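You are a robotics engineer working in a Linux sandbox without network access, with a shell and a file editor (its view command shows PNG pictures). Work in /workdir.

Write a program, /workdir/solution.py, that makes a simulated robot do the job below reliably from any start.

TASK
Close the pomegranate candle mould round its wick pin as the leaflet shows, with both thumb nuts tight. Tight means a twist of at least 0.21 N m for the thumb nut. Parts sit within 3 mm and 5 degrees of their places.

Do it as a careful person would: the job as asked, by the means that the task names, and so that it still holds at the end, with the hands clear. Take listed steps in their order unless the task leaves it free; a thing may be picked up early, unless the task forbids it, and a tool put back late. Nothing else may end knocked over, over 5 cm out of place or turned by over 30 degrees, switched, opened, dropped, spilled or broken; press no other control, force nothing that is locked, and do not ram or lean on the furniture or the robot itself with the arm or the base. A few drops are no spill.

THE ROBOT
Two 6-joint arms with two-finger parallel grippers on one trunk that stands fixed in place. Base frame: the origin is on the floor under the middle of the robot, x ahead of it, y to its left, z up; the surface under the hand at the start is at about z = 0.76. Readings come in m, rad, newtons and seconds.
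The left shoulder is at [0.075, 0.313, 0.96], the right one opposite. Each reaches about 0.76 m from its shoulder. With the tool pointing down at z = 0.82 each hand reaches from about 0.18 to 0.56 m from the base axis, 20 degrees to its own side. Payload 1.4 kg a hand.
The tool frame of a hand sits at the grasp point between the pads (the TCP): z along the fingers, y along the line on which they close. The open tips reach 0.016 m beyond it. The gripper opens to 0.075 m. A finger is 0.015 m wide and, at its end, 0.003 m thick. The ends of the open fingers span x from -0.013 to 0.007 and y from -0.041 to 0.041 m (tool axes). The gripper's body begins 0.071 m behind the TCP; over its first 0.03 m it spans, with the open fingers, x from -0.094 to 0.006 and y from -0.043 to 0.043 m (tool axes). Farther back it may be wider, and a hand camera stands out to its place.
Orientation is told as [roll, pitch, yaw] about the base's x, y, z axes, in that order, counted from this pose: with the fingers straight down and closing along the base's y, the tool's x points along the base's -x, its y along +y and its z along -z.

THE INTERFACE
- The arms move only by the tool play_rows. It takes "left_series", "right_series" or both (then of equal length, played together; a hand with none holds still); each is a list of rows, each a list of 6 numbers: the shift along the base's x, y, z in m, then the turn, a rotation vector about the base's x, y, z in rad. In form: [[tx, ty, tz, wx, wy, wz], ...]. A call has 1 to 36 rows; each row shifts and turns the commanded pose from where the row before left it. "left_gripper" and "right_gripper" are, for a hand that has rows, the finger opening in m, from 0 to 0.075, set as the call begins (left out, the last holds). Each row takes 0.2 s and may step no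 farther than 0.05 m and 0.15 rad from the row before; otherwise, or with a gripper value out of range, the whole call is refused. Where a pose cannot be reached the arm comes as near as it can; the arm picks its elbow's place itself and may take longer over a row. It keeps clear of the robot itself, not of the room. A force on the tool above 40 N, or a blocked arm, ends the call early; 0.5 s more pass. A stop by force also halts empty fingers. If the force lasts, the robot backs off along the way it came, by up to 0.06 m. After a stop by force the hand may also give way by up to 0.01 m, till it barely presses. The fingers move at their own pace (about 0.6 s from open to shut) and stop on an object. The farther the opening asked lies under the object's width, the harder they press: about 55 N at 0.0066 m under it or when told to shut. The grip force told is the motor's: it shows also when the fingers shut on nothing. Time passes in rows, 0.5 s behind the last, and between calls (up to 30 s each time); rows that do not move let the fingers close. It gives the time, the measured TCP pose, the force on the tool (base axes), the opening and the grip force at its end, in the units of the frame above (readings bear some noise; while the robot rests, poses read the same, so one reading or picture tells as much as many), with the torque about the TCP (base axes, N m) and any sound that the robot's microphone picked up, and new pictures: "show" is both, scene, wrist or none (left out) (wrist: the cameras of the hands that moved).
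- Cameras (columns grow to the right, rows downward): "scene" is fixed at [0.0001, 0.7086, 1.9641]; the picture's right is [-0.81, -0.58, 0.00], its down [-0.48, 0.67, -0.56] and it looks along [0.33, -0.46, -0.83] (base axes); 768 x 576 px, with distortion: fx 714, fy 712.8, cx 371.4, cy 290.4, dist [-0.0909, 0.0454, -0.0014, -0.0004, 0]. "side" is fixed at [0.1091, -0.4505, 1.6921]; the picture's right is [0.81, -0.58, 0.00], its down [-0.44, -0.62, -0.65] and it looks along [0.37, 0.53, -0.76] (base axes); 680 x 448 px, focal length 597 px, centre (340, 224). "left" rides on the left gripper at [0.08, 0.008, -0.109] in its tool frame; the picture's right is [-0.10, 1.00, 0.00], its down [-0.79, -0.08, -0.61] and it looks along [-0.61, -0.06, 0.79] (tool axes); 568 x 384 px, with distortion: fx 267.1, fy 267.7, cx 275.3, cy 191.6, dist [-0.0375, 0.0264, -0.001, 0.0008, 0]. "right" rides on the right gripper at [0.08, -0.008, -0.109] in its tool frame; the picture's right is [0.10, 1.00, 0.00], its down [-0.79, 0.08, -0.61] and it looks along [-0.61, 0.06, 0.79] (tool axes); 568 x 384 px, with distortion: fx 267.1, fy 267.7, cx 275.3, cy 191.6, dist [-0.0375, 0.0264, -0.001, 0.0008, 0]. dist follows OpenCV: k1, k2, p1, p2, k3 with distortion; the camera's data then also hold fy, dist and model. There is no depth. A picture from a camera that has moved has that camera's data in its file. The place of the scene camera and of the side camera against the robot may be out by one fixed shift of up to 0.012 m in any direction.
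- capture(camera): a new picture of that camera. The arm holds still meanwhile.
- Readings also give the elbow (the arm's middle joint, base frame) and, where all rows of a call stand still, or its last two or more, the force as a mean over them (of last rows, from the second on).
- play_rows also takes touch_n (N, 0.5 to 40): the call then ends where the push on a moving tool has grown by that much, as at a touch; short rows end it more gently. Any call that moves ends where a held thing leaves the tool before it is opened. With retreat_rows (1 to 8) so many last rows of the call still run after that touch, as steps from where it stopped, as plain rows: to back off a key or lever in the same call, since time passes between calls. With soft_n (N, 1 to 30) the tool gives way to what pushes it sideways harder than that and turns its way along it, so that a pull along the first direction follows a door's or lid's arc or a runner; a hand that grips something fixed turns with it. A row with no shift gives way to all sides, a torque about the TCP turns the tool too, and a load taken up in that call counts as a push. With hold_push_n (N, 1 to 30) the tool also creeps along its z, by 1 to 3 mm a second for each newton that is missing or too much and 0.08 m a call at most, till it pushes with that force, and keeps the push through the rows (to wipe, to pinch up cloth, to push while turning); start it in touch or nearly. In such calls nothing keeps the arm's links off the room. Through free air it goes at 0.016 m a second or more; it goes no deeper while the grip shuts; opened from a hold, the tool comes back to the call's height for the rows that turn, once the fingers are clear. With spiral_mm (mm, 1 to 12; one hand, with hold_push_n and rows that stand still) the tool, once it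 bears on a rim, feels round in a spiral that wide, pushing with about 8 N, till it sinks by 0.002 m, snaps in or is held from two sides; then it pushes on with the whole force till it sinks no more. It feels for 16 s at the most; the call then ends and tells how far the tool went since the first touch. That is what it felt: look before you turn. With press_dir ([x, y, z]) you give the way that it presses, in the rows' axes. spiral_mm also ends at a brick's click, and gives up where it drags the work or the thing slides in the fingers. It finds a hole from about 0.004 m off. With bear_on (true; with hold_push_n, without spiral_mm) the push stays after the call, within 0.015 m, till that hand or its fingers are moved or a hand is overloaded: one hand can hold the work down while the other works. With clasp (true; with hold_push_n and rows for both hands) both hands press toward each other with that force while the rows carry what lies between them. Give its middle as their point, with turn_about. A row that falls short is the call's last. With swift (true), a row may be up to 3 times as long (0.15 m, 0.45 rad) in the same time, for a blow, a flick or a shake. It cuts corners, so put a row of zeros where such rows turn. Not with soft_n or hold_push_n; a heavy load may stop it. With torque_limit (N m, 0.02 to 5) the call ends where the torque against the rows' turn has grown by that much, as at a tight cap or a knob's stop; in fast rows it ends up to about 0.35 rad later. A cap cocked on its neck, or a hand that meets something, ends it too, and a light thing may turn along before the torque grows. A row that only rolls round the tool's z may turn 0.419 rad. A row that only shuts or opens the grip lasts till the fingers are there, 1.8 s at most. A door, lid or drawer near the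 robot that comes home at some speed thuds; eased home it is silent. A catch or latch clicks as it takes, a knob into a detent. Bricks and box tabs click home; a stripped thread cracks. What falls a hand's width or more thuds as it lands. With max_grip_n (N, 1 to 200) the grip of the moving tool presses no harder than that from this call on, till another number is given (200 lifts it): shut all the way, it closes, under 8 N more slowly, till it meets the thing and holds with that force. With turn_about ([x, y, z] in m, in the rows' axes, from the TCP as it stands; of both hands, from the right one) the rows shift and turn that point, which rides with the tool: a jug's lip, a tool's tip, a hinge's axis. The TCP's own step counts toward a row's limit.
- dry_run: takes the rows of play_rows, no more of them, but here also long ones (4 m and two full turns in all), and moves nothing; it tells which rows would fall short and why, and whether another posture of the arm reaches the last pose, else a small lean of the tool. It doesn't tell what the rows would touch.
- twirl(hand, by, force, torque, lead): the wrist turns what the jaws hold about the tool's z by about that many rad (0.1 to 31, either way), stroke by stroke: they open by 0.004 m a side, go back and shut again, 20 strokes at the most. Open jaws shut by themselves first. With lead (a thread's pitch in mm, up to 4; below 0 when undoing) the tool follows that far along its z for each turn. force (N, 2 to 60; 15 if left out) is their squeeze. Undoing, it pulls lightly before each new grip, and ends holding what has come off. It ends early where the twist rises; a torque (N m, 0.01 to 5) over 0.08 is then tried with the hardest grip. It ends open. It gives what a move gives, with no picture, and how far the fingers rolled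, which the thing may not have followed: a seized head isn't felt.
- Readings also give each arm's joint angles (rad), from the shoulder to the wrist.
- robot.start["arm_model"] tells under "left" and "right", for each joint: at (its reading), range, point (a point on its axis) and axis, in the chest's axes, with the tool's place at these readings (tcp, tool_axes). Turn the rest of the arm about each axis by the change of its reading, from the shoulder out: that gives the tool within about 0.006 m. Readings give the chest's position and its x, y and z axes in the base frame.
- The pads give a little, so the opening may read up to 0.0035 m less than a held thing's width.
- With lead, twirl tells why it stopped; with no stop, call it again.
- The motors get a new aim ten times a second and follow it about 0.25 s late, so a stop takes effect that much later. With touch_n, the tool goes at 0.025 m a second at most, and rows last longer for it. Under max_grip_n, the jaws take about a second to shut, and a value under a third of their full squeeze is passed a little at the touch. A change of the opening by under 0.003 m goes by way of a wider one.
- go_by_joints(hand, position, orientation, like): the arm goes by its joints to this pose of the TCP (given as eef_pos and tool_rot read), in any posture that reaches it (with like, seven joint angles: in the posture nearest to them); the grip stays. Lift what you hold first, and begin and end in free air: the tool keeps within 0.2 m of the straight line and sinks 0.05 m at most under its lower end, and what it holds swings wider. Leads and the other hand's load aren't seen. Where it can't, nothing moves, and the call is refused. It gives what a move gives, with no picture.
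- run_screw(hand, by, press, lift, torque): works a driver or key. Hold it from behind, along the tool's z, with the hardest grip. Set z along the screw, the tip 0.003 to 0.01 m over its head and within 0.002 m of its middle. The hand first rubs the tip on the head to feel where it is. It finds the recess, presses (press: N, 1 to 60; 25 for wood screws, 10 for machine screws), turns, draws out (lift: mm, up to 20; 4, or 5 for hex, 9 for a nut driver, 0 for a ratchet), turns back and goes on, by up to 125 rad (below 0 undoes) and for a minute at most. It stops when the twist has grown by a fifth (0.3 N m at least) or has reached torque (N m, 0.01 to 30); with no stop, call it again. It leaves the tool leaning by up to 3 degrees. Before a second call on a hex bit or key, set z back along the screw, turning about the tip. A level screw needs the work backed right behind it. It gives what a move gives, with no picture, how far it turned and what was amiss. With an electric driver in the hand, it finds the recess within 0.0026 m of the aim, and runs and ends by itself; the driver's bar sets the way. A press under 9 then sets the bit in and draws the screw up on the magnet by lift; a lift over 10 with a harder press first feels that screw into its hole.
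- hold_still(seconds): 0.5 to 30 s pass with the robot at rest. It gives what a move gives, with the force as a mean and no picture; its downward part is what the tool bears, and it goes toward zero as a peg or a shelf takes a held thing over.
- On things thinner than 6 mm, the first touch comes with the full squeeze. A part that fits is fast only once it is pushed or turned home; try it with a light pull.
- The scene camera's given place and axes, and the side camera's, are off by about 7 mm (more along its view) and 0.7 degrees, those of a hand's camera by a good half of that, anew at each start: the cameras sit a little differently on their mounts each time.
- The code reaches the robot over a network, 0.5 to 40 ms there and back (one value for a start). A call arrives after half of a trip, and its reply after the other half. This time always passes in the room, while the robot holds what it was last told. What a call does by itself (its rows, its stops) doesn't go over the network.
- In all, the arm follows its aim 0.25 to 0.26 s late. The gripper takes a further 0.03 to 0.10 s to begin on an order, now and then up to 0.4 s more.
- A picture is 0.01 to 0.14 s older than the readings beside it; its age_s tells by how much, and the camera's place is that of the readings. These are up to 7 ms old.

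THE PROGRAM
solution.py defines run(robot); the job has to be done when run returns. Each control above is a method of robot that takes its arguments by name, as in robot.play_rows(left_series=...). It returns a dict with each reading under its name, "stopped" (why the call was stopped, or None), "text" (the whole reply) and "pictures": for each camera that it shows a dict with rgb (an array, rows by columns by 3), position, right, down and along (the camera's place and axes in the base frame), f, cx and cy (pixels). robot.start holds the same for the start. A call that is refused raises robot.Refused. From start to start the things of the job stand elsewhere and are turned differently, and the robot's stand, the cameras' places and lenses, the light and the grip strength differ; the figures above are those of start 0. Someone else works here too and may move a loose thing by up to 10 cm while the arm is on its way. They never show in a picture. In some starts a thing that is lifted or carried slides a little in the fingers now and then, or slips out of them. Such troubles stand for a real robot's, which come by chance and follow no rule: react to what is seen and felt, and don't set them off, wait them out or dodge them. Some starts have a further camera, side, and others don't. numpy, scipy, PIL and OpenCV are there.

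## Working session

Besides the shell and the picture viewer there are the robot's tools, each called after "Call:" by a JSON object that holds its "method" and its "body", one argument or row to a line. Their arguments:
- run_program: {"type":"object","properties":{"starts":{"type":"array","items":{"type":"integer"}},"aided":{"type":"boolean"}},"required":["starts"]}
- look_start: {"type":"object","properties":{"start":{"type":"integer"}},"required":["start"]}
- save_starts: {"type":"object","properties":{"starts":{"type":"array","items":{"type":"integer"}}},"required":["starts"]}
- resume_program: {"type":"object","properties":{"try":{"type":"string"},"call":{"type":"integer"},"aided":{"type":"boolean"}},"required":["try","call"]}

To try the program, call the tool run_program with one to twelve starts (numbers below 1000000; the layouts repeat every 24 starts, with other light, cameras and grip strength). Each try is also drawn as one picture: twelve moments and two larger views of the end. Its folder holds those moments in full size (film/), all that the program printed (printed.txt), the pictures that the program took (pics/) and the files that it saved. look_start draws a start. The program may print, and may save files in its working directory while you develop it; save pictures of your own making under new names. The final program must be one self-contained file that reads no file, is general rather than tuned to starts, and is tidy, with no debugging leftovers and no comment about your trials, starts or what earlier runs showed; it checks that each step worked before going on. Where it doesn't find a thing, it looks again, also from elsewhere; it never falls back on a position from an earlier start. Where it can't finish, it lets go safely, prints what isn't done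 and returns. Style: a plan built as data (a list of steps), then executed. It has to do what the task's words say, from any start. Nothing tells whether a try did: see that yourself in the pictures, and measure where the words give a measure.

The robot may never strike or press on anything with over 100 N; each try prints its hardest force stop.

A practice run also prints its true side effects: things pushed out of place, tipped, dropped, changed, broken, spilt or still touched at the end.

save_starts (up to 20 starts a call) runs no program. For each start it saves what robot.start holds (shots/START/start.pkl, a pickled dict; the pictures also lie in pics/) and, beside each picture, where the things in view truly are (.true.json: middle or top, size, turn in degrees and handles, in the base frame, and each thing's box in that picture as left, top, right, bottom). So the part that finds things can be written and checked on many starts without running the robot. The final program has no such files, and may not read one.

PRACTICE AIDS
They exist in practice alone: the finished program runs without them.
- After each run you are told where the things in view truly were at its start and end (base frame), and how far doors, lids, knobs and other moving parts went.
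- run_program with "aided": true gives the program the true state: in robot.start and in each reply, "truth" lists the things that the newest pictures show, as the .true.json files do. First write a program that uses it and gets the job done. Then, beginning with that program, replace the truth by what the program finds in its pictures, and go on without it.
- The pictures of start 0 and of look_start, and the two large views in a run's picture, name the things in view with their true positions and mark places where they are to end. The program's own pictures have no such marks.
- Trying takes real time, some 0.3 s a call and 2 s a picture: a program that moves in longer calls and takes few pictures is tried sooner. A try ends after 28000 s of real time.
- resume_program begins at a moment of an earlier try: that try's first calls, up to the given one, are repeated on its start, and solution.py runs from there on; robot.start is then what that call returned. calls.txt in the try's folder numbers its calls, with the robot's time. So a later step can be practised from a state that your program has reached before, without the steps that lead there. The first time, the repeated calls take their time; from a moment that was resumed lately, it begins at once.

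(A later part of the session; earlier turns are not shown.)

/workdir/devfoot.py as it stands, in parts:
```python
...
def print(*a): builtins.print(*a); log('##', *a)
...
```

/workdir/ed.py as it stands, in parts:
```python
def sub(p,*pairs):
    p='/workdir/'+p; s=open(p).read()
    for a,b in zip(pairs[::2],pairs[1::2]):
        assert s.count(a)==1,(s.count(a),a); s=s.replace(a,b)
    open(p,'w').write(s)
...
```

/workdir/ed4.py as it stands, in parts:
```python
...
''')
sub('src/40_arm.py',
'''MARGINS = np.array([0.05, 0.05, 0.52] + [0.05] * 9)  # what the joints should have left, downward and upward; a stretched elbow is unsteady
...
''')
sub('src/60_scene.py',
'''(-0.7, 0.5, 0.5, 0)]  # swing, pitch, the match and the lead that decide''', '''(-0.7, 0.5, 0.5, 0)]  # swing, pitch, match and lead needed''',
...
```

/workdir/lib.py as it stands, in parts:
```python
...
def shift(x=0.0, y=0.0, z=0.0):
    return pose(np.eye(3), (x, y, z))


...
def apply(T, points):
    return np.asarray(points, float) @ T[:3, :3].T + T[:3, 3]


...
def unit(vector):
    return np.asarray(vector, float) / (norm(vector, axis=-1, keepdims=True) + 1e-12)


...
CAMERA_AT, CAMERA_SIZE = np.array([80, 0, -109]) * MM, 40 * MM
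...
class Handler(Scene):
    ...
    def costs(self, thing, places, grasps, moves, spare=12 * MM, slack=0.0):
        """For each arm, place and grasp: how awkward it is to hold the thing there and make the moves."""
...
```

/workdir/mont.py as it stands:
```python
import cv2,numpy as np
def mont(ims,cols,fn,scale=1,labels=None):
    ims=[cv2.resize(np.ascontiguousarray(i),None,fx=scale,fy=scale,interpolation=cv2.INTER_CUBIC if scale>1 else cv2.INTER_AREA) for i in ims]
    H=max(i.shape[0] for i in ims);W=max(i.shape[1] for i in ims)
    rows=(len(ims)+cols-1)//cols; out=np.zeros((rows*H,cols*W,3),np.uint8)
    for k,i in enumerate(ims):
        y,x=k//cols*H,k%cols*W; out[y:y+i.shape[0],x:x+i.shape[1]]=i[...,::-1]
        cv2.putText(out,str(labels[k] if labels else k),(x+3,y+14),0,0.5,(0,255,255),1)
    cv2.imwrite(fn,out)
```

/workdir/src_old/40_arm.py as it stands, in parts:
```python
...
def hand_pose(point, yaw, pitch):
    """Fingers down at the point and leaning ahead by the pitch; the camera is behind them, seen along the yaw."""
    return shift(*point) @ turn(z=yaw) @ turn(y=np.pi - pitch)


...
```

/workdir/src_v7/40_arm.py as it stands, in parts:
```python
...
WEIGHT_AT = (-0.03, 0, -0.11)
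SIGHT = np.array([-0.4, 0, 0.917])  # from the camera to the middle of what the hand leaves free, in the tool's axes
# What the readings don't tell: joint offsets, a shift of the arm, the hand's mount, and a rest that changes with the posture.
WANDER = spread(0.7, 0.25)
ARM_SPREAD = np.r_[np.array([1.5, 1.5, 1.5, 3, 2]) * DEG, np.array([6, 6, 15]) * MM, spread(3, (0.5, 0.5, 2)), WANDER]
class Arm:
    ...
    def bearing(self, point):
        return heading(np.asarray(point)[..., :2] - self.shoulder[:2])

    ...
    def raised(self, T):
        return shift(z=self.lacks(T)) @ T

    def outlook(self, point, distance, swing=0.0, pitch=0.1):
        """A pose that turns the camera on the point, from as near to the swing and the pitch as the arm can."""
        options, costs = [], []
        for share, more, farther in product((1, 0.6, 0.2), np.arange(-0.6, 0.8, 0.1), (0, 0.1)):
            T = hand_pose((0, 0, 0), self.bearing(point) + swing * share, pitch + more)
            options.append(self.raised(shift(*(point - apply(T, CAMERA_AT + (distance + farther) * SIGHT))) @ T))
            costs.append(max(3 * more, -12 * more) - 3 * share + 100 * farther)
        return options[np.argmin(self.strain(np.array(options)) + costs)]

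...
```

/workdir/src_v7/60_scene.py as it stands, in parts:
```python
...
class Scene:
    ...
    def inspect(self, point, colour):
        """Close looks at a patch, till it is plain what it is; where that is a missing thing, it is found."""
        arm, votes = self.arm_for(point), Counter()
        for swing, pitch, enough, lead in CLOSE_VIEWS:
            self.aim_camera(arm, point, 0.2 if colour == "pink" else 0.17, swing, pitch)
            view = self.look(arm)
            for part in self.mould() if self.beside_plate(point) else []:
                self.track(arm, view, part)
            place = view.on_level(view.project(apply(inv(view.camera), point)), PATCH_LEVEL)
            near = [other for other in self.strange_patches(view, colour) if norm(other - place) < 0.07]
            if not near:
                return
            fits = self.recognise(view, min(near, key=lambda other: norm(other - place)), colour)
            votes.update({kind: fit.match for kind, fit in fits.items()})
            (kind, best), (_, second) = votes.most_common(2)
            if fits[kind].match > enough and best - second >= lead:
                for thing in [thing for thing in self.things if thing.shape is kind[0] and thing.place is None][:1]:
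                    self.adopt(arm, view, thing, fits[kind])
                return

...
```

```bash
cd /workdir; cat src/20_* src/30_*; cat devfoot.py; cat mk.sh build.sh; cat n1.py n2.py mo.py
```

```text
# ---------------------------------------------------------------- the parts' shapes
# A part's frame has its origin in the middle of its underside and z upward. Its sizes are in mm.
# An edge is a row of points with their directions; which edges show depends on where the eye is.

PLATE_TOP, STUD_TOP, STUD_X = 14.0, 85.0, 46.2
LOWER_TOP, UPPER_TOP, CAVITY_FLOOR = 34.0, 30.0, 12.0
NUT_TOP, HOLDER_TOP, PIN_LENGTH = 18.0, 22.0, 85.0
END_OVER_END = shift(z=PIN_LENGTH * MM) @ turn(x=np.pi)


def line(a, b, count):
    a, b = np.array(a, float), np.array(b, float)
    return np.c_[a + np.linspace(0, 1, count)[:, None] * (b - a), np.tile(unit(b - a), (count, 1))]


def ring(x, z, radius, count, facing=None, least=0.0):
    """A level circle, or only the part of it whose outside faces the given way."""
    angle = np.arange(count) * 2 * np.pi / count
    out = np.c_[np.cos(angle), np.sin(angle), 0 * angle]
    edge = np.c_[(x, 0, z) + radius * out, -out[:, 1], out[:, 0], out[:, 2]]
    return edge if facing is None else edge[out[:, :2] @ unit(facing[:2]) > least]


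def rim(length, width, z, corner, count, eye=None):
    """A level rectangle without its corners, or only the sides that the eye looks at."""
    edges = [np.zeros((0, 6))]
    for sx, sy in ((1, 0), (-1, 0), (0, 1), (0, -1)):
        middle = np.array([sx * length, sy * width, z])
        half = np.array([sy * (length - corner), sx * (width - corner), 0])
        if eye is None or (eye - middle) @ (sx, sy, 0) > 0.2 * abs(eye[2] - z):
            edges.append(line(middle - half, middle + half, int(count * norm(half) / length) + 2))
    return np.vstack(edges)


def flanks(x, radius, low, high, eye, count):
    """The two outlines of an upright rod."""
    side = radius * unit([-eye[1], eye[0] - x])
    return np.vstack([line((x + s[0], s[1], low), (x + s[0], s[1], high), count) for s in (side, -side)])


def drum(radius, low, high, eye, count):
    """The whole outline of an upright cylinder."""
    top, bottom = ring(0, high, radius, count), ring(0, low, radius, count)
    facing = top[:, :2] @ eye[:2] > radius ** 2
    sides = flanks(0, radius, low + 2, high - 2, eye, int(4.5 * norm(unit(eye)[:2])))
    return np.vstack([top[facing != (eye[2] > high)], bottom[facing != (eye[2] < low)], sides])


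def plate_edges(eye):
    edges = [rim(80, 49.8, PLATE_TOP, 4, 26)]
    for x in (STUD_X, -STUD_X):
        to_eye = eye - (x, 0, 0)
        edges += [flanks(x, 3.9, PLATE_TOP + 2, STUD_TOP - 3, eye, 19), ring(x, STUD_TOP - 1, 3.4, 12, -to_eye, 0.3),
                  ring(x, PLATE_TOP, 3.9, 12, to_eye, 0.3)]
    return edges


def half_edges(eye, top, middle):
    return [rim(61.1, 29, top, 6, 26), rim(61.1, 29, 0.8, 6, 14, eye), ring(STUD_X, top, 4.65, 20),
            ring(-STUD_X, top, 4.65, 20), ring(0, top, middle, int(middle + 24))]


def in_sight(edge, radius, low, high, eye):
    """The points of the edge that an upright cylinder doesn't hide."""
    probes = edge[:, :3] + np.arange(2, 30, 2)[:, None, None] * unit(eye - edge[:, :3])
    return edge[~((norm(probes[..., :2], axis=2) < radius) & (probes[..., 2] > low) & (probes[..., 2] < high)).any(0)]


def nut_edges(eye):
    head, boss = [drum(14, 8.9, NUT_TOP - 1, eye, 40)], [drum(9, 0, 8.9, eye, 24)]
    if unit(eye - (0, 0, NUT_TOP))[2] > 0.15:
        head.append(ring(0, NUT_TOP, 4.25, 16))
    if unit(eye)[2] < -0.15:
        head.append(ring(0, 8.9, 13.3, 40, eye, 0.2))
        boss += [ring(0, 0, 8.7, 24, eye, 0.2), ring(0, 0, 4.25, 16)]
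    return [in_sight(np.vstack(head), 9.5, 0, 8.9, eye), in_sight(np.vstack(boss), 15, 8.9, NUT_TOP, eye)]


def holder_edges(eye):
    return [rim(16, 16, HOLDER_TOP, 2, 10), rim(16, 16, 0, 2, 8, eye), ring(0, HOLDER_TOP, 2.8, 12, eye, -0.6)]


def pin_edges(eye):
    return [flanks(0, 1.45, 2, PIN_LENGTH - 2, eye, 28), ring(0, 0.3, 1.2, 24, eye, 0.8),
            ring(0, PIN_LENGTH - 0.3, 1.2, 24, -eye, 0.8)]


def box(length, width, top, x=0.0):
    return np.array([(x - length, -width, 0), (x + length, width, top)]) * MM


def corners(length, width, top):
    return np.array([(x, y, z) for x in (length, -length) for y in (width, -width) for z in (0, top)]) * MM


def grasps(places, leans, reach, yaws=(0,)):
    """The hand's poses in a part's frame: the point so far beyond the TCP lies at one of the places."""
    return np.array([hand_pose(np.array(place) * MM, yaw, lean * DEG) @ shift(z=-reach * MM)
                     for place in places for yaw in yaws for lean in leans])


@dataclass(eq=False)
class Shape:
    name: str
    edges: object
    hull: object = None  # corners of a convex body round it
    boxes: tuple = ()  # the room that it takes up
    drops: object = ()  # wax drops on it
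    colour: str = ""
    lies: tuple = ((0, 360),)  # ways to lie on a table: its tilt, and after what turn it looks the same again
    tips: tuple = ()  # likewise, ways to be let go so that it tips over into one of those
    twins: object = None  # turns that map it on itself
    grasps: object = None
    width: float = 0.0
    screens: tuple = ()  # what stands round it: poses in its frame, each with a box

    def middle(self, T):
        return apply(T, self.hull.mean(0))

    def rests(self, lie, every):
        """Poses in which it lies that way on the level z = 0, its middle over the origin, every so many degrees."""
        lean, period = lie
        points = apply(turn(y=lean * DEG), self.hull)
        resting = shift(-points[:, 0].mean(), 0, -points[:, 2].min()) @ turn(y=lean * DEG)
        return np.array([turn(z=yaw * DEG) @ resting for yaw in range(0, max(period, 1), every)])


def half_grasps(top):
    places = [(x, 0, top - depth) for x, depth in ((0, 11), (-14, 11), (14, 11), (0, 4), (-20, 4), (20, 4))]
    return grasps(places, LEANS, 0, (0, np.pi))


def pin_grasps():
    """Grasps for the pin as it stands, and with the very tips as it lies."""
    lying = [grasps([(0, 0, 70)], (lean - 90, lean + 90), 15 + 7 * np.tan(abs(lean) * DEG)) for lean in LEANS]
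    return np.vstack([grasps([(0, 0, 55)], range(5, 50, 5), 0), *lying])


LEANS = range(-30, 50, 5)
PLATE = Shape("clamp plate", plate_edges,
              hull=corners(80, 50, PLATE_TOP),
              boxes=(box(80, 50, PLATE_TOP), box(4, 4, STUD_TOP, STUD_X), box(4, 4, STUD_TOP, -STUD_X)),
              drops=np.array([(-20.3, -38.9, PLATE_TOP), (-11.3, -41.8, PLATE_TOP), (68.4, 20.5, PLATE_TOP)]) * MM)
LOWER = Shape("lower mould half", lambda eye: half_edges(eye, LOWER_TOP, 23),
              hull=corners(61, 29, LOWER_TOP), boxes=(box(61, 29, LOWER_TOP),), colour="pink",
              lies=((0, 180),), twins=spins(2), width=58 * MM, grasps=half_grasps(LOWER_TOP))
UPPER = Shape("upper mould half", lambda eye: half_edges(eye, UPPER_TOP, 12.2),
              hull=corners(61, 29, UPPER_TOP), boxes=(box(61, 29, UPPER_TOP),), colour="pink",
              drops=np.array([(18.2, -11.8, UPPER_TOP), (22.1, -18.9, UPPER_TOP), (-17.1, 14.3, UPPER_TOP)]) * MM,
              twins=spins(1), width=58 * MM, grasps=half_grasps(UPPER_TOP + 1))
NUT = Shape("thumb nut", nut_edges,
            hull=np.vstack([ring(0, z, r, 12)[:, :3] for z, r in ((0, 9), (9, 14), (NUT_TOP, 14))]) * MM,
            boxes=(box(12.5, 12.5, NUT_TOP),), colour="yellow",
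            lies=((0, 0), (62, 360), (90, 360), (180, 0)), tips=((25, 360), (110, 360)), twins=spins(36), width=28 * MM,
            grasps=np.vstack([grasps([(0, 0, 13)], range(-95, 100, 5), 9.5), grasps([(0, 0, 8.5)], range(100, 265, 5), 9.5)]))
HOLDER = Shape("pin holder", holder_edges,
               hull=corners(16, 16, HOLDER_TOP), boxes=(box(16, 16, HOLDER_TOP),), colour="yellow", lies=((0, 90),))
PIN = Shape("wick pin", pin_edges,
            hull=corners(1.1, 1.1, PIN_LENGTH), boxes=(box(1.5, 1.5, PIN_LENGTH),), lies=((90, 180),),
            twins=np.vstack([spins(36), spins(36) @ END_OVER_END]), width=3 * MM, grasps=pin_grasps())

# The hand, in the tool's frame. A finger's y counts from its pad.
FINGER = np.array([(7, 2, 16), (7, 25, -54), (7, 0, 16), (7, 0, -75), (-6, 2, 16), (-60, 20, -46), (-6, 0, 16), (-60, 0, -46),
                   (7, 25, -75), (-80, 0, -75), (-80, 22, -75)]) * MM
FINGER_EDGES = (((7, 24.6, -55.6), (6, 7.7, -12), 0.3, 12), ((6, 7.7, -12), (7.8, 1.1, 16), 0.1, 10),
                ((-56.2, 2.3, -42.8), (-5.4, -0.4, 15.6), 0.3, 14), ((-5.4, -0.4, 15.6), (7.8, 1.1, 16), 0.2, 5))
PALM = np.array([(x, y, z) for x in (9, -94) for y in (46, -46) for z in (-66, -100)]) * MM
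CAMERA_AT, CAMERA_SIZE = np.array([80, 0, -109]) * MM, 40 * MM


def both_fingers(points, opening):
    return [(np.asarray(points) + (0, opening / 2, 0)) * (1, side, 1) for side in (1, -1)]


def finger_shape(opening):
    edges = [line(a + first * (b - a), a + 0.9 * (b - a), count)
             for *ends, first, count in FINGER_EDGES for a, b in both_fingers(ends, opening / MM)]
    return Shape("fingers", lambda eye: edges)


def hand_body(opening):
    """Points all over the underside of the hand, and how far each should keep from things."""
    fingers = [np.linspace(finger[i], finger[i + 1], 14) for finger in both_fingers(FINGER, opening) for i in (0, 2, 4, 6)]
    palm = np.linspace(np.linspace(PALM[0], PALM[2], 9), np.linspace(PALM[4], PALM[6], 9), 9)
    fingers, palm = np.vstack(fingers), np.vstack(palm)
    return np.vstack([fingers, palm, CAMERA_AT]), np.r_[np.zeros(len(fingers)), np.full(len(palm), 5 * MM), CAMERA_SIZE]


# ---------------------------------------------------------------- seeing

Fit = namedtuple("Fit", "pose info match seen")  # pose in the camera, its information, share of edges found, share in view
NO_FIT = Fit(np.eye(4), np.zeros((6, 6)), 0.0, 0.0)
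GOOD_MATCH, SURE_MATCH, PIN_SHOWS = 0.42, 0.6, 0.32
PATCH_LEVEL = TABLE + 18 * MM  # about the middle of a part that lies on the table
SWELL = 0.15 * MM  # how much wider or narrower than its shape a part may look


def unscreened(shape, points, eye):
    """Which of the shape's points the things round it leave in sight of the eye."""
    clear = np.ones(len(points), bool)
    for T, ends in shape.screens:
        start = apply(inv(T), eye)
        near, far = np.sort((ends[:, None] - start) / (apply(inv(T), points) - start + 1e-9), 0)
        clear &= near.max(1) > np.minimum(far.min(1), 0.98)
    return clear


def ridge_between(left, middle, right):
    """From 0 to 1: how clearly the middle colours differ from those to both sides in the same way."""
    contrast = np.sqrt(np.maximum(((middle - left) * (middle - right)).sum(-1), 0))
    return contrast / (contrast + 15)


class View:
    """One picture, with what is needed to lay shapes on it."""

    def __init__(self, picture):
        self.rgb = picture["rgb"]
        self.size = np.array(self.rgb.shape[1::-1])
        self.focal = np.array([picture["f"], picture.get("fy", picture["f"])])
        self.centre = np.array([picture["cx"], picture["cy"]])
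        self.dist = np.array(picture.get("dist", np.zeros(5)), float)
        axes = np.array([picture[name] for name in ("right", "down", "along")]).T
        self.camera = pose(Rotation.from_matrix(axes).as_matrix(), picture["position"])
        self.hidden, self.known = np.zeros((2, *self.rgb.shape[:2]), bool)
        smooth = cv2.GaussianBlur(self.rgb.astype(np.float32), (0, 0), 0.7)
        self.smooth = smooth = smooth * 130 / max(np.median(smooth[self.size[1] // 2:]), 30)
        gx, gy = self.slopes = [cv2.Scharr(smooth, -1, dx, 1 - dx) / 32 for dx in (1, 0)]
        grain = np.dstack([(gx * gx - gy * gy).sum(2), 2 * (gx * gy).sum(2)]) / ((gx * gx + gy * gy).sum(2, keepdims=True) + 50)
        self.grains = {0: grain}
        red, green, blue = np.log(smooth + 12).transpose(2, 0, 1)
        pink, yellow = (tint - np.median(tint) for tint in (red + blue - 2 * green, (red + green) / 2 - blue))
        self.colours = {"pink": pink > 0.16, "yellow": (yellow - pink > 0.25) & (yellow > 0.12)}
        self.drops = self.find_drops(red - green, pink)

    @staticmethod
    def find_drops(redness, pink):
        """Middles of the small spots that are redder than all round them."""
        lift = cv2.morphologyEx(redness, cv2.MORPH_TOPHAT, cv2.getStructuringElement(cv2.MORPH_ELLIPSE, (21, 21)))
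        peak = cv2.dilate(lift, np.ones((7, 7), np.uint8))
        count, labels, stats, _ = cv2.connectedComponentsWithStats(np.uint8((lift > 0.6 * peak) & (lift > 0.16) & (pink > 0.12)))
        rows, columns = np.nonzero(labels)
        label, weight = labels[rows, columns], (lift - 0.55 * peak)[rows, columns]
        sums = [np.bincount(label, weight * value, count) for value in (columns, rows, 1)]
        small = (stats[:, 2:4].max(1) < 20) & (sums[2] > 0)
        return np.c_[sums[0], sums[1]][small] / sums[2][small, None]

    def project(self, points):
        x, y = np.moveaxis(np.clip(points[..., :2] / np.maximum(points[..., 2:], 0.01), -3, 3), -1, 0)
        k1, k2, p1, p2, k3 = self.dist
        r = np.minimum(x * x + y * y, 2)
        gain = 1 + r * (k1 + r * (k2 + r * k3))
        bent = np.stack([x * gain + 2 * p1 * x * y + p2 * (r + 2 * x * x), y * gain + p1 * (r + 2 * y * y) + 2 * p2 * x * y], -1)
        return bent * self.focal + self.centre

    def ray(self, pixel):
        point = np.r_[(pixel - self.centre) / self.focal, 1]
        for _ in range(4):
            point[:2] += (pixel - self.project(point)) / self.focal
        return unit(point)

    def on_level(self, pixel, height):
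        """The place in the room at this height that the pixel shows."""
        way = self.camera[:3, :3] @ self.ray(pixel)
        return self.camera[:3, 3] + way * (height - self.camera[2, 3]) / min(way[2], -0.05)

    def outline(self, hulls, margin):
        """A mask of convex bodies that are given in the camera's frame."""
        mask = np.zeros(self.hidden.shape, np.uint8)
        for hull in hulls:
            cv2.fillConvexPoly(mask, cv2.convexHull(np.round(self.project(hull)).astype(np.int32)), 1)
        return cv2.dilate(mask, np.ones((2 * margin + 1,) * 2, np.uint8)) > 0

    def at(self, image, pixels):
        columns, rows = np.moveaxis(np.clip(np.round(pixels).astype(int), 0, self.size - 1), -1, 0)
        return image[rows, columns]

    def free(self, pixels):
        return ((pixels > 2) & (pixels < self.size - 3)).all(-1) & ~self.at(self.hidden, pixels)

    def shown(self, shape, T, points):
        seen = apply(T, points)
        return self.free(self.project(seen)) & (seen[:, 2] > 0.03) & unscreened(shape, points, inv(T)[:3, 3])

    def motion(self, T, points):
        """How the points' pixels move with a small step of the pose T, and as the shape swells round its z."""
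        x, y, z = apply(T, points).T
        lens = np.zeros((len(points), 2, 3))
        lens[:, 0, 0], lens[:, 1, 1], lens[:, 0, 2], lens[:, 1, 2] = 1 / z, 1 / z, -x / z ** 2, -y / z ** 2
        lens = lens * self.focal[:, None] @ T[:3, :3]
        return np.concatenate([lens, np.cross(points[:, None], lens), lens[..., :2] @ points[:, :2, None]], 2)
< truncated lines 294-332 >
...)
                info = slope.T * share.sum(1) @ slope + np.einsum("n,nij,nik->jk", spot_share.sum(1), spot_slope, spot_slope)
                pull = slope.T @ (share * places).sum(1) + np.einsum("nm,nmi,nij->j", spot_share, gaps, spot_slope)
                noise = (2 * blur) ** 2
                step = np.linalg.solve(info / noise + held, pull / noise - held @ drift)
            T = nudged(T, step[:6])
        info = info[:6, :6] - np.outer(info[6, :6], info[6, :6]) / (info[6, 6] + held[6, 6])
        match = (share.sum() + spot_share.sum()) / (shown.sum() + 10 * len(spots))
        return Fit(T, info, match, shown.sum() / max(unscreened(shape, points, inv(T)[:3, 3]).sum(), 10))

    def patches(self, colour, size):
        """Places on the table where there is a patch of this colour and about this area."""
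        mask = np.uint8(self.colours[colour] & ~self.hidden & ~self.known)
        _, _, stats, middles = cv2.connectedComponentsWithStats(cv2.morphologyEx(mask, cv2.MORPH_OPEN, np.ones((3, 3), np.uint8)))
        places = [self.on_level(pixel, PATCH_LEVEL) for pixel in middles[1:]]
        return [place for place, area in zip(places, stats[1:, 4])
                if 0.15 < area * (self.distance(place) / self.focal[0]) ** 2 / size < 5]

    def lying_pins(self, place):
        """Level poses round the place, the clearest first, where a line of the pin's length is lighter or of another hue."""
        reach, length = 120, int(PIN_LENGTH)
        size, found = 2 * reach + 1, []
        grid = np.c_[np.mgrid[:size, :size].reshape(2, -1).T - reach, np.zeros(size ** 2)] * MM
        pixels = np.float32(self.project(apply(inv(self.camera), place + grid))).reshape(size, size, 2)
        tints = np.log(cv2.remap(self.smooth, pixels, None, cv2.INTER_LINEAR) + 12)
        light = tints.mean(2, keepdims=True)
        from_above = np.dstack([light, 4 * (tints - light)]), np.float32(self.free(pixels))
        for angle in np.arange(0, 180, 2.0):
            turning = cv2.getRotationMatrix2D((reach, reach), -angle, 1)
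            image, shown = (cv2.blur(cv2.warpAffine(layer, turning, (size, size)), (1, 5)) for layer in from_above)
            left, right = np.roll(image, 4, 1), np.roll(image, -4, 1)
            change = np.maximum(image - (left + right) / 2, (0, -9, -9, -9))
            contrast = np.maximum(norm(change, axis=2) - norm(left - right, axis=2) / 2, 0)
            rod = cv2.dilate(contrast / (contrast + 0.08), np.ones((1, 2)))
            rod = cv2.blur(np.where(cv2.erode(shown, np.ones((1, 9))) > 0.9, rod, 0.15), (1, length // 4))
            body = np.array([np.roll(rod, round(length * part / 8), 0) for part in (-3, -1, 1, 3)])
            ends = np.array([np.roll(cv2.dilate(rod, np.ones((1, 9))), round(length * part / 8), 0) for part in (-5.4, 5.4)])
            score = (body.mean(0) + body.min(0)) / 2 - (ends.mean(0) + ends.max(0)) / 2
            x, y = np.subtract(np.unravel_index(score.argmax(), score.shape), reach) * MM
            found.append((score.max(), shift(*place) @ turn(z=angle * DEG) @ shift(x - length / 2 * MM, y) @ turn(y=np.pi / 2)))
        return [T for score, T in sorted(found, key=lambda item: -item[0]) if score > PIN_SHOWS]

    def standing_pin(self, T, leans):
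        """For each lean of a pin that stands at the pose T: how much its upper half differs from both sides of it."""
        heights = np.arange(44, PIN_LENGTH - 1) * MM
        axes = np.c_[leans, np.ones(len(leans))][:, None] * (heights[:, None] - 5 * MM) + (0, 0, 5 * MM)
        aside = unit(np.cross((0, 0, 1), inv(T)[:3, 3])) * MM
        pixels = [np.float32(self.project(apply(T, axes + step * aside))) for step in (-2.6, -0.7, 0.7, 2.6)]
        left, *inner, right = (cv2.remap(self.smooth, row, None, cv2.INTER_CUBIC) for row in pixels)
        return (ridge_between(left, np.mean(inner, 0), right) * self.free(pixels[1])).mean(1)

    def distance(self, place):
        return norm(place - self.camera[:3, 3])

    def slide(self, shape, T):
        """The pose T, slid over the picture to where the grain suits its edges best, and a score for that."""
        points, pixels, normals = (values[::2] for values in self.lay(shape, T))
        stride = int(np.clip(np.ptp(pixels, axis=0).max() / 60, 0, 3)) + 1
        if stride not in self.grains:
            self.grains[stride] = cv2.GaussianBlur(self.grains[0], (0, 0), 0.5 + 0.6 * stride)
        slides = np.mgrid[-12:13, -12:13].reshape(2, -1).T * stride
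        probes, (nx, ny) = pixels + slides[:, None], normals.T
        suits = (self.at(self.grains[stride], probes) * np.c_[nx * nx - ny * ny, 2 * nx * ny]).sum(2)
        scores = (suits * self.free(probes) * unscreened(shape, points, inv(T)[:3, 3])).mean(1) * stride ** 0.5
        middle = shape.middle(T)
        way = self.ray(self.project(middle) + slides[scores.argmax()])
        return scores.max(), shift(*way * middle[2] / way[2] - middle) @ T

    def search(self, shape, guesses, tries=8):
        """The best fit that the most promising of many rough poses in the room lead to."""
        ranked = sorted((self.slide(shape, inv(self.camera) @ T) for T in guesses), key=lambda item: -item[0])
        fits = [self.fit(shape, T, stiffness(10, 5), 7) for _, T in ranked[:tries]]
        ways = spins(2 if len(shape.drops) else 1)
        fits = [self.fit(shape, fit.pose @ way, stiffness(10, 5), 2) for fit in fits if fit.match for way in ways]
        fits = [fit for fit in fits if fit.seen > 0.4 and self.coloured(shape, fit.pose) > 0.55]
        return max(fits, key=lambda fit: fit.match, default=NO_FIT)

    def coloured(self, shape, T):
        """How much more of the shape's picture has its colour than of the band round it."""
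        if not shape.colour:
            return 1.0
        inside, near, far = (self.outline([apply(T, shape.hull)], margin) & ~self.hidden for margin in (0, 2, 7))
        band, colour = far & ~near & ~self.known, self.colours[shape.colour]
        return (colour & inside).sum() / (inside.sum() + 1) - (colour & band).sum() / (band.sum() + 1)


# ---- dev instrumentation
import pickle, time, traceback, sys, builtins
np.set_printoptions(precision=1, suppress=True, linewidth=200)
U6 = spread(1, 1)
LOG = open('log.txt', 'w'); N = [0, 0]; T0 = time.time(); ROB = [None]; ITEMS = []; TRUTH = [[]]; TT = [0, 0]
def log(*a): builtins.print(f'[{N[0]}]', *a, file=LOG, flush=True)
def print(*a): builtins.print(*a); log('##', *a)
class Counted:
    def __init__(s, r): s.r = r; s.start = r.start; s.Refused = r.Refused; s.last = r.start
    def __reduce__(s): return (int, ())
    def __getattr__(s, k):
        f = getattr(s.r, k)
        def g(**a):
            N[0] += 1; t = time.time(); r = f(**a); s.last = r; TRUTH[0] = r.get('truth') or (TRUTH[0] if not r.get('pictures') else []); TT[1 if r.get('pictures') else 0] += time.time() - t; N[1] += bool(r.get('pictures'))
            if r.get('stopped'): log('   STOP', r['stopped'][:140])
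            for l in r.get('text', '').split('\n'):
                if any(w in l.lower() for w in ('sound', 'heard', 'short', 'thud', 'crack', 'click')): log('   TEXT', l[:200])
            return r
        return g
def overlay(v, items, s=2):
    im = cv2.resize(v.rgb, None, fx=s, fy=s, interpolation=cv2.INTER_CUBIC)
    for sh, T in items:
        P, u, n = v.lay(sh, T)
        for q in u[v.shown(sh, T, P)]: cv2.circle(im, tuple(((q + .5) * s).astype(int)), 1, (0, 255, 0), -1)
    return im[::-1, ::-1]
LASTV = [None]
def flush_view():
    if LASTV[0]:
        v, n = LASTV[0]; cv2.imwrite(f'o{n:03d}.jpg', overlay(v, ITEMS)[..., ::-1], [1, 80])
    ITEMS.clear()
def wrap(cls, name, before=None, after=None):
    f = getattr(cls, name); static = isinstance(next(c.__dict__[name] for c in cls.__mro__ if name in c.__dict__), staticmethod)
    def g(*a, **k):
        x = before(*a, **k) if before else None
        r = f(*a, **k)
        if after: after(r, x, *a, **k)
        return r
    setattr(cls, name, staticmethod(g) if static else g)
TN = {'clamp plate': 'mould clamp plate', 'pin holder': 'wick pin'}
def terr(thing):
    tr = [t for t in TRUTH[0] if t['name'] == TN.get(thing.name, thing.name)]
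    if not tr or thing.pose is None: return ''
    c = apply(thing.pose, (0, 0, {PLATE: .0425, HOLDER: .0465}.get(thing.shape, thing.shape.hull[:, 2].max() / 2)))
    t = min(tr, key=lambda t: norm(c - t['centre']))
    return f"err{(c - t['centre']) / MM} tilt {tilt(thing.pose) / DEG:.1f}/{t.get('tilt')}"
def a_look(v, x, arm):
    flush_view(); LASTV[0] = (v, N[0]); log(' look', arm.side[0], arm.fingers()[:3, 3] / MM)
    if SAVE: pickle.dump(dict(p=ROB[0].last['pictures'][arm.side], cam=v.camera, hidden=v.hidden, truth=TRUTH[0]), open(f'v{N[0]:03d}.pkl', 'wb'))
SAVE = True
wrap(Arm, 'look', after=a_look)
wrap(Arm, 'find_fingers', after=lambda r, x, arm: log('  fingers', r))
CORR = [None]
def b_corr(b, arm, thing, fit):
    ITEMS.append((JOB[0].screened(thing), fit.pose)); CORR[0] = 1
    return step_between(b.expect(arm, thing)[0], fit.pose) / U6, b.surprise(arm, thing, fit)
wrap(Belief, 'correct', b_corr, lambda r, x, b, arm, thing, fit: log('   ', thing.name[:9], 'm%.2f s%.2f' % (fit.match, fit.seen), x[0], 'sur%.1f' % x[1], terr(thing)))
def a_track(r, x, s, arm, view, thing):
    if not r and thing.pose is not None:
        sh = s.screened(thing); T = s.belief.expect(arm, thing)[0]; f = view.fit(sh, T, stiffness(3, 3), 6)
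        log('    MISS', thing.name[:9], 'm%.2f s%.2f' % (f.match, f.seen), 'sur%.1f' % s.belief.surprise(arm, thing, f) if f.match else '')
wrap(Scene, 'track', after=a_track)
def a_load(r, x, s, arm, view):
    ITEMS.append((arm.load.shape, inv(arm.lens) @ arm.in_hand))
    log('    held m%.2f' % view.fit(arm.load.shape, inv(arm.lens) @ arm.in_hand, stiffness(.3, .3), 2).match, gap_between(arm.as_grasped, arm.in_hand) / U6, 'w%.1f' % (arm.opening / MM), terr(arm.load))
wrap(Scene, 'measure_load', after=a_load)
wrap(Scene, 'recognise', lambda *a: time.time(), lambda r, x, s, v, p, c: log('    rec', c, p[:2] / MM, ' '.join('%s%d:%.2f' % (k[0].name[:3], k[1][0], f.match) for k, f in r.items()), '%.1fs' % (time.time() - x)))
wrap(Scene, 'spot_plate', after=lambda r, x, *a: log('    spot_plate', r))
def state(arm):
    r = arm.reply; h = arm.side
    return f"lag{gap_between(arm.fingers(arm.aim), arm.fingers()) / U6} F{np.array(r[h + '_wrist_force'])} Tz{r[h + '_torque'][2]:.2f} w{arm.opening / MM:.1f} e{arm.joints[2] / DEG:.0f}"
wrap(Arm, 'line', after=lambda r, x, arm, *t, **k: log('  line', 'z%.1f' % (arm.fingers()[2, 3] / MM), 'T' if k.get('trim') else '', state(arm)))
wrap(Arm, 'felt', after=lambda r, x, arm, w: log('  felt', w, '%.3f' % r, 'z%.1f' % (arm.fingers()[2, 3] / MM)))
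wrap(Handler, 'choose_grasp', lambda *a: time.time(), lambda r, x, s, th, d: log(' grasp', th.name, r[0].side, 'lean%.0f' % (180 - tilt(r[1]) / DEG), r[1][:3, 3] / MM, r[2:], '%.1fs' % (time.time() - x)))
wrap(Handler, 'put_aside', lambda s, arm, *a: print('   put aside', arm.load.name))
wrap(Handler, 'touch_down', after=lambda r, x, s, arm, seat, entry, aside, d: log(' touch', aside / MM, (inv(s.plate.pose @ seat) @ arm.fingers() @ arm.in_hand)[:3, 3] / MM, 'entry %.0f' % (entry / MM)))
wrap(Job, 'choose_stroke', after=lambda r, x, s, n, seat: log(' stroke', r[0].side, len(r[1]), 'lean%.0f' % (180 - tilt(r[1][0]) / DEG)))
wrap(Scene, 'confirm', after=lambda r, x, s, th, *a: log(' confirm', th.name, r, (th.place[:3, 3] / MM, 'tilt%.1f' % (tilt(th.place) / DEG)) if th.place is not None else None))
def a_stands(r, x, s, base, place):
    tr = {t['name']: t for t in TRUTH[0]}
    log(' stands', r, s.pin.pose[:2, 2] / DEG if r else '', terr(s.pin), (np.array(tr['wick pin']['centre']) - tr['lower mould half']['centre'])[:2] / MM if 'wick pin' in tr and 'lower mould half' in tr else '', 'scores', ' '.join('%.2f' % sc[np.mean(SC, 0).argmax()] for sc in SC)); SC.clear()
SC = []
wrap(Scene, 'pin_lies', after=lambda r, x, s, T: log(' lies', r, PIN.middle(T) / MM, terr(s.pin)))
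wrap(View, 'standing_pin', after=lambda r, *a: SC.append(r))
wrap(Scene, 'pin_stands', after=a_stands)
wrap(Arm, 'grip', after=lambda r, x, arm, o: o == 0 and log('  grip w%.1f' % (arm.opening / MM)))
wrap(Job, 'resists_pull', after=lambda r, x, arm: log(' resists', r))
wrap(Job, 'twist', after=lambda r, x, *a: log(' twist', r))
JOB = [None]
wrap(Scene, '__init__', after=lambda r, x, s, robot: JOB.__setitem__(0, s))
_carry = carry_out
def carry_out(job, step):
    log('== STEP', step.what, '%.0fs' % (time.time() - T0))
    pickle.dump((job.arms, job.things, job.belief), open(f's{N[0]:03d}.pkl', 'wb')) if False else None
    return _carry(job, step)
_run = run
def run(robot):
    ROB[0] = Counted(robot); TRUTH[0] = robot.start.get('truth') or []; log('wall', time.strftime('%H:%M:%S'))
    try: _run(ROB[0])
    except Exception: print(traceback.format_exc()[-1500:])
    flush_view(); print(time.strftime('%H:%M:%S'), 'calls', N[0], 'pics', N[1], 'real %.0fs (moves %.0f, pics %.0f)' % (time.time() - T0, *TT))
#!/bin/bash
cd /workdir; sh build.sh; cat lib.py devfoot.py $1 > solution.py; python3 -c "import ast;ast.parse(open('solution.py').read())"
#!/bin/bash
cd /workdir; cat src/[0-9]*.py > lib.py
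import sys,glob,json,cv2,numpy as np
from lib import *
from mont import mont
def load(f):
    p=json.load(open(f)); p['rgb']=cv2.imread(f[:-5]+'.png')[...,::-1].copy(); return View(p)
if __name__=='__main__':
    run,lo,hi=sys.argv[1],int(sys.argv[2]),int(sys.argv[3]); P=np.array(list(map(float,sys.argv[4:7])))
    ims,tags=[],[]
    for f in sorted(glob.glob(f'runs/{run}/pics/*_[lr]*.json'),key=lambda f:int(f.split('/')[-1].split('_')[0])):
        n=int(f.split('/')[-1].split('_')[0])
        if not lo<=n<=hi: continue
        v=load(f); c=apply(inv(v.camera),P); u=v.project(c)
        if c[2]<.05 or norm(c)>.45 or (u<0).any() or (u>v.size).any(): continue
        im=v.rgb.copy(); cv2.circle(im,tuple(u.astype(int)),30,(0,255,0),1)
        ims.append(im[::-1,::-1].copy()); tags.append('%d d%.2f'%(n,norm(c)))
    print(tags); mont(ims[:12],4,'v/a.png',.68,tags[:12])
import sys,glob,json,cv2,numpy as np
from n1 import *
def near(run,P,d):
    out=[]
    for f in sorted(glob.glob(f'runs/{run}/pics/*_[lr]*.json'),key=lambda f:int(f.split('/')[-1].split('_')[0])):
        p=json.load(open(f))
        if norm(np.array(p['position'])-P)<d: out.append(f)
    return out
a=near('034_start246',(.694,-.266,.769),.2); b=near('034_start241',(.67,-.332,.769),.2); c=near('034_start241',(.40,.05,.85),.17)
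for x in (a,b,c): print([f.split('/')[-1][:-5] for f in x])
import sys,glob,cv2
from mont import mont
run=sorted(glob.glob('runs/'+sys.argv[1]+'*'),key=len)[0]; fs=sorted(glob.glob(run+'/o*.jpg'))
sel=[f for f in fs if len(sys.argv)<5 or any(k in f.split('/')[-1] for k in sys.argv[4:])]
mont([cv2.imread(f)[...,::-1] for f in sel],int(sys.argv[2]),'v/a.png',float(sys.argv[3]),[f.split('/')[-1][:-4] for f in sel])
```

```bash
cd /workdir; ls runs | tail -30; cat runs/034_start241/printed.txt; cat runs/034_start246/printed.txt; df -h /workdir | tail -1
```

```text
031_start97
031_start98
032_start0
032_start1
032_start11
032_start2
032_start3
032_start5
032_start6
032_start8
033_start11
033_start12
033_start15
033_start21
033_start3
033_start4
033_start5
033_start8
034_start240
034_start241
034_start242
034_start243
034_start244
034_start245
034_start246
034_start247
034_start248
034_start249
034_start250
034_start251
The wick pin stands within 3.2 degrees of upright.
To start the first thumb nut: the thumb nut doesn't catch its thread.
To start the first thumb nut: the thumb nut doesn't catch its thread.
To start the second thumb nut: the thumb nut slipped out of the fingers.
To start the second thumb nut: the thumb nut is nowhere to be seen.
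To start the second thumb nut: the thumb nut is nowhere to be seen.
To start the second thumb nut: the thumb nut is nowhere to be seen.
To start the second thumb nut: the thumb nut is nowhere to be seen.
To start the second thumb nut: the thumb nut is nowhere to be seen.
To start the second thumb nut: the thumb nut is nowhere to be seen.
To start the second thumb nut: the thumb nut is nowhere to be seen.
Not done: start the second thumb nut; tighten the first thumb nut; tighten the second thumb nut; make sure that the first thumb nut is still tight; leave the wick pin upright.
To find the parts: the thumb nut is nowhere to be seen.
To find the parts: the thumb nut is nowhere to be seen.
To find the parts: the thumb nut is nowhere to be seen.
The wick pin stands within 2.3 degrees of upright.
To start the second thumb nut: the thumb nut slipped out of the fingers.
To start the second thumb nut: the thumb nut is nowhere to be seen.
To start the second thumb nut: the thumb nut is nowhere to be seen.
To start the second thumb nut: the thumb nut is nowhere to be seen.
To start the second thumb nut: the thumb nut is nowhere to be seen.
To start the second thumb nut: the thumb nut is nowhere to be seen.
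To start the second thumb nut: the thumb nut is nowhere to be seen.
To start the second thumb nut: the thumb nut is nowhere to be seen.
Not done: start the second thumb nut; tighten the first thumb nut; tighten the second thumb nut; make sure that the first thumb nut is still tight; leave the wick pin upright.
/dev/vda        252G   13G   69G  16% /
```

```bash
cd /workdir; cat > ed6.py <<'EOF'
from ed import *
sub('src/40_arm.py', '''np.arange(-0.6, 0.8, 0.1), (0, 0.1)):
            T = hand_pose((0, 0, 0), self.bearing(point) + swing * share, pitch + more)
            options.append(self.raised(shift(*(point - apply(T, CAMERA_AT + (distance + farther) * SIGHT))) @ T))
            costs.append(max(3 * more, -12 * more) - 3 * share + 100 * farther)
''', '''np.arange(-0.6, 0.8, 0.1), (0, 0.05, 0.1, 0.15)):
            T = hand_pose((0, 0, 0), self.bearing(point) + swing * share, pitch + more)
            T = self.raised(shift(*(point - apply(T, CAMERA_AT + (distance + farther) * SIGHT))) @ T)
            if unit(apply(inv(T), point) - CAMERA_AT) @ SIGHT > np.cos(MOST_ASKEW):
                options.append(T)
                costs.append(max(3 * more, -12 * more) - 3 * share + 100 * farther)
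''', '''SIGHT = np.array([-0.4, 0, 0.917])  # from the camera to the middle of what the hand leaves free, in the tool's axes
''', '''SIGHT = np.array([-0.4, 0, 0.917])  # from the camera to the middle of what the hand leaves free, in the tool's axes
MOST_ASKEW = 0.27  # of a thing from that line; beyond it the picture ends
''')
sub('src/60_scene.py', '''            if not near:
                return
            fits =''', '''            if not near:
                continue
            fits =''')
EOF
PYTHONPATH=. python3 ed6.py; sh build.sh; cat off.py | head -40; cat xdropn.py
```

```text
import json,pickle,glob,time,sys
from lib import *
np.set_printoptions(precision=1,suppress=True,linewidth=200)
class Fake:
    Refused=RuntimeError
    def __init__(s,n): s.start=pickle.load(open(f'shots/{n}/start.pkl','rb'))
def truths(n):
    th={}
    for f in glob.glob(f'shots/{n}/pics/*.true.json'):
        for t in json.load(open(f))['things']: th[(t['name'],tuple(t['centre']))]=t
    return list(th.values())
def mkjob(n,off=(0,0)):
    job=Job(Fake(n)); tr=truths(n)
    def P(t,h): return shift(t['centre'][0]+off[0],t['centre'][1]+off[1],t['centre'][2]-h)@turn(z=t['yaw']*DEG)
    g=lambda nm:[t for t in tr if t['name']==nm]
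    job.plate.place=P(g('mould clamp plate')[0],.0425)
    if g('lower mould half'): job.lower.place=P(g('lower mould half')[0],.017)
    if g('upper mould half'): job.upper.place=P(g('upper mould half')[0],.015)
    if g('wick pin'):
        job.holder.place=P(g('wick pin')[0],.0465); job.pin.base=job.holder; job.pin.place=shift(z=.004)
    for nut,t in zip(job.nuts,g('thumb nut')): nut.place=P(t,.009)
    for a in job.arms: a.opening=OPEN
    return job
if __name__=='__main__':
  for n in map(int,sys.argv[1:]) if sys.argv[1:] else range(24):
    job=mkjob(n); out=[]
    def go(thing,seat,moves):
        if thing.pose is None: out.append(f'{thing.name[:5]} ?'); return
        t=time.time()
        goal=job.plate.pose@seat; direct=job.least_costs(thing,goal,moves)
        try:
            arm,g,sl,op=job.choose_grasp(thing,direct)
            c=job.costs(thing,goal@thing.shape.twins,g[None],moves)[job.arms.index(arm)].min()
            e=arm.solve(shift(z=.06)@thing.pose@slanted(g,sl))[0][2]/DEG
            out.append(f"{thing.name[:3]} {arm.side[0]}{180-tilt(g)/DEG:.0f}{'s%.0f'%(sl/DEG) if sl else ''} e{e:.0f} c{c:.1f}")
        except Setback as e: out.append(f'{thing.name[:3]} NONE d{np.isfinite(direct).sum(1)}')
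        thing.base,thing.place=job.plate,seat
    e=entry_over(LOWER_SEAT); go(job.lower,LOWER_SEAT,((0,0),(e+.03,0)))
    job.lower.base,job.lower.place=job.plate,LOWER_SEAT
    go(job.pin,job.pin_seat(),((0,0),(PIN_DEPTH+.04,0)))

# ---- dev: let go of parts on the way, to practise finding them again
DROP = dict(name='thumb nut', calls=(2, 3, 3, 3, 4), times=2, skip=('put the lower', 'stand the wick', 'close the mould', 'tighten', 'make sure', 'leave the'))
_play = Arm.play; _D = dict(n=0, done=0, rng=None)
def play(self, rows, opening=None, **k):
    if _D['rng'] is None:
        _D['rng'] = np.random.default_rng(int(self.robot.start['pictures']['left']['rgb'].sum()) + DROP.get('seed', 0)); _D['k'] = _D['rng'].choice(DROP['calls'])
    if not any(a.load for a in JOB[0].arms): _D['n'] = 0
    if self.load and self.load.name == DROP['name'] and _D['done'] < DROP['times'] and len(rows) > 4:
        _D['n'] += 1
        if _D['n'] == _D['k']:
            _D['done'] += 1; n = _D['rng'].integers(2, len(rows) - 2); log('   DROP call', _D['k'], 'row', n, 'of', len(rows))
            _D['k'] = _D['rng'].choice(DROP['calls'])
            _play(self, rows[:n], opening, **k)
            self.read(self.robot.play_rows(**{self.side + '_series': [list(rows[n]), [0] * 6, [0] * 6], self.side + '_gripper': min(self.opening + .012, .075)}))
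            self.read(self.robot.play_rows(**{self.side + '_series': [[0] * 6], self.side + '_gripper': 0}))
            self.aim = self.joints
            return _play(self, [STILL])
    return _play(self, rows, opening, **k)
Arm.play = play
_mp = make_plan
def make_plan(job):
    return [s for s in _mp(job) if not s.what.startswith(DROP['skip'])]
```

```bash
cd /workdir; ls runs/034_start246 runs/034_start246/film; grep -n "" runs/034_start246/calls.txt | sed -n 530,555p | cut -c1-260; python3 - <<'EOF'
import cv2
from mont import mont
fs=['034_start246/pics/537_right','034_start246/pics/540_right','034_start246/pics/543_right','034_start241/pics/745_right','034_start241/pics/748_right','034_start241/pics/751_right']
mont([cv2.imread('runs/'+f+'.png')[::-1,::-1,::-1].copy() for f in fs],3,'v/a.png',.9,[f[4:] for f in fs])
EOF
```

```text
runs/034_start246:
calls.txt
film
film.png
pics
printed.txt
solution.py

runs/034_start246/film:
00_0s.png
01_49s.png
02_90s.png
03_158s.png
04_257s.png
05_365s.png
06_567s.png
07_739s.png
08_913s.png
09_1126s.png
10_1314s.png
11_1539s.png
530:530 913.3 s play_rows
531:531 918.5 s play_rows
532:532 919.2 s play_rows
533:533 919.2 s capture
534:534 924.4 s play_rows
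535:535 929.4 s play_rows
536:536 930.1 s play_rows
537:537 930.1 s capture
538:538 933.9 s play_rows
539:539 934.6 s play_rows
540:540 934.6 s capture
541:541 939.8 s play_rows
542:542 940.5 s play_rows
543:543 940.5 s capture
544:544 946.2 s play_rows
545:545 946.9 s play_rows
546:546 946.9 s capture
547:547 953.0 s play_rows
548:548 953.7 s play_rows
549:549 953.8 s capture
550:550 957.9 s play_rows
551:551 963.4 s play_rows
552:552 964.1 s play_rows
553:553 964.1 s capture
554:554 968.0 s play_rows
555:555 968.7 s play_rows
```

View /workdir/v/a.png

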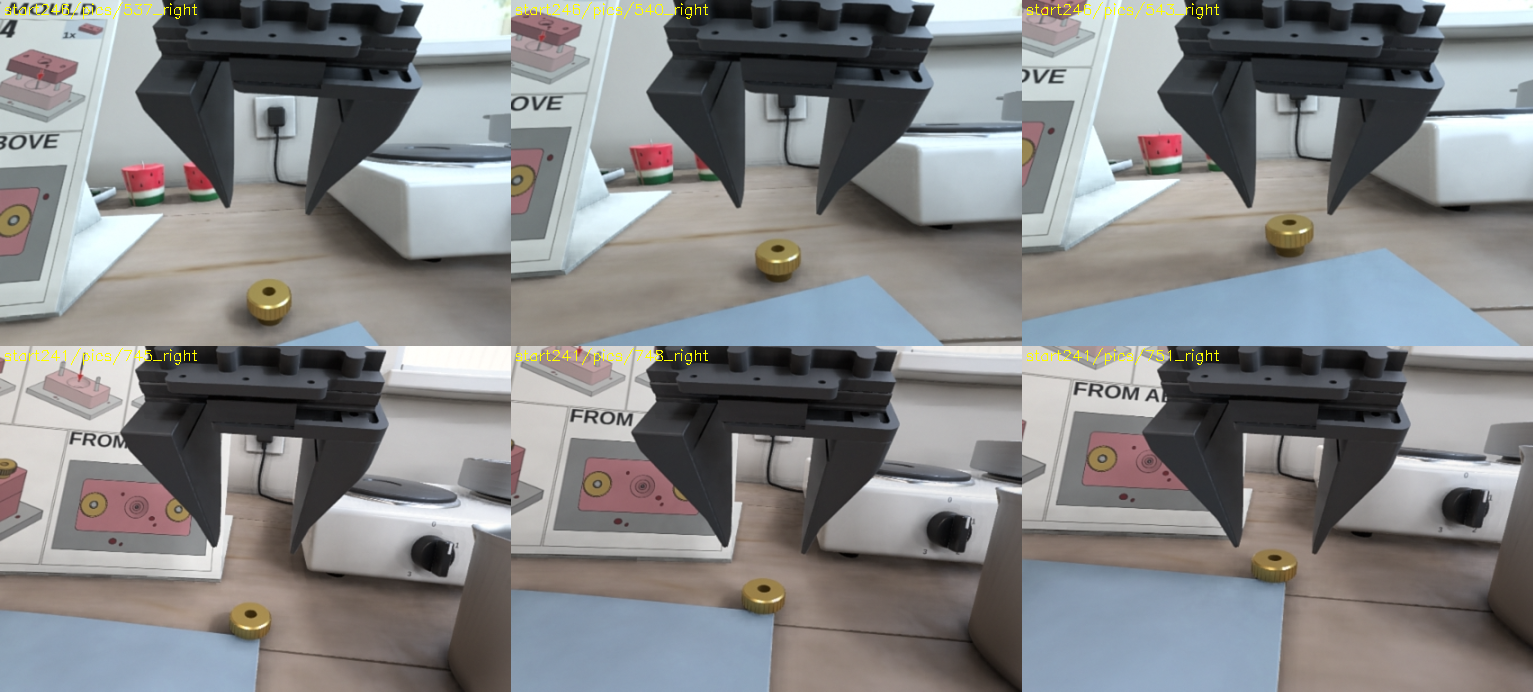

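```bash
cd /workdir; ls runs/034_start241/pics | grep png | awk -F_ '$1>=735 && $1<=790' | sort -n | tr '\n' ' '; sed -n 745,765p runs/034_start241/calls.txt | cut -c1-200; echo; sed -n 543,575p runs/034_start246/calls.txt | cut -c1-200;  python3 - <<'EOF'
import cv2,glob
from mont import mont
fs=sorted(glob.glob('runs/034_start241/film/*.png'))
print(fs)
mont([cv2.imread(f)[...,::-1].copy() for f in [fs[0],fs[-1]]+[sorted(glob.glob('runs/034_start246/film/*.png'))[i] for i in (0,-1)]],2,'v/a.png',1,['a','b','c','d'])
EOF
```

```text
741_left.png 745_right.png 748_right.png 751_right.png 764_right.png 767_right.png 770_right.png 773_right.png 776_right.png 779_right.png 782_right.png 785_right.png 788_right.png 745 1278.6 s play_rows
746 1278.6 s capture
747 1282.2 s play_rows
748 1283.0 s play_rows
749 1283.0 s capture
750 1289.0 s play_rows
751 1293.4 s play_rows
752 1294.1 s play_rows
753 1294.1 s capture
754 1298.0 s play_rows
755 1298.7 s play_rows
756 1298.7 s capture
757 1301.9 s play_rows
758 1302.6 s play_rows
759 1302.6 s capture
760 1306.2 s play_rows
761 1307.0 s play_rows
762 1307.0 s capture
763 1310.2 s play_rows
764 1310.9 s play_rows
765 1310.9 s capture

543 940.5 s capture
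544 946.2 s play_rows
545 946.9 s play_rows
546 946.9 s capture
547 953.0 s play_rows
548 953.7 s play_rows
549 953.8 s capture
550 957.9 s play_rows
551 963.4 s play_rows
552 964.1 s play_rows
553 964.1 s capture
554 968.0 s play_rows
555 968.7 s play_rows
556 968.7 s capture
557 972.0 s play_rows
558 972.7 s play_rows
559 972.7 s capture
560 977.8 s play_rows
561 978.5 s play_rows
562 978.5 s capture
563 981.3 s play_rows
564 982.1 s play_rows
565 982.1 s capture
566 986.8 s play_rows
567 987.5 s play_rows
568 987.5 s capture
569 991.5 s play_rows
570 992.2 s play_rows
571 992.2 s capture
572 997.5 s play_rows
573 998.3 s play_rows
574 998.3 s capture
575 1001.9 s play_rows
['runs/034_start241/film/00_0s.png', 'runs/034_start241/film/01_57s.png', 'runs/034_start241/film/02_112s.png', 'runs/034_start241/film/03_164s.png', 'runs/034_start241/film/04_262s.png', 'runs/034_start241/film/05_412s.png', 'runs/034_start241/film/06_639s.png', 'runs/034_start241/film/07_834s.png', 'runs/034_start241/film/08_1030s.png', 'runs/034_start241/film/09_1206s.png', 'runs/034_start241/film/10_1487s.png', 'runs/034_start241/film/11_1754s.png']
```

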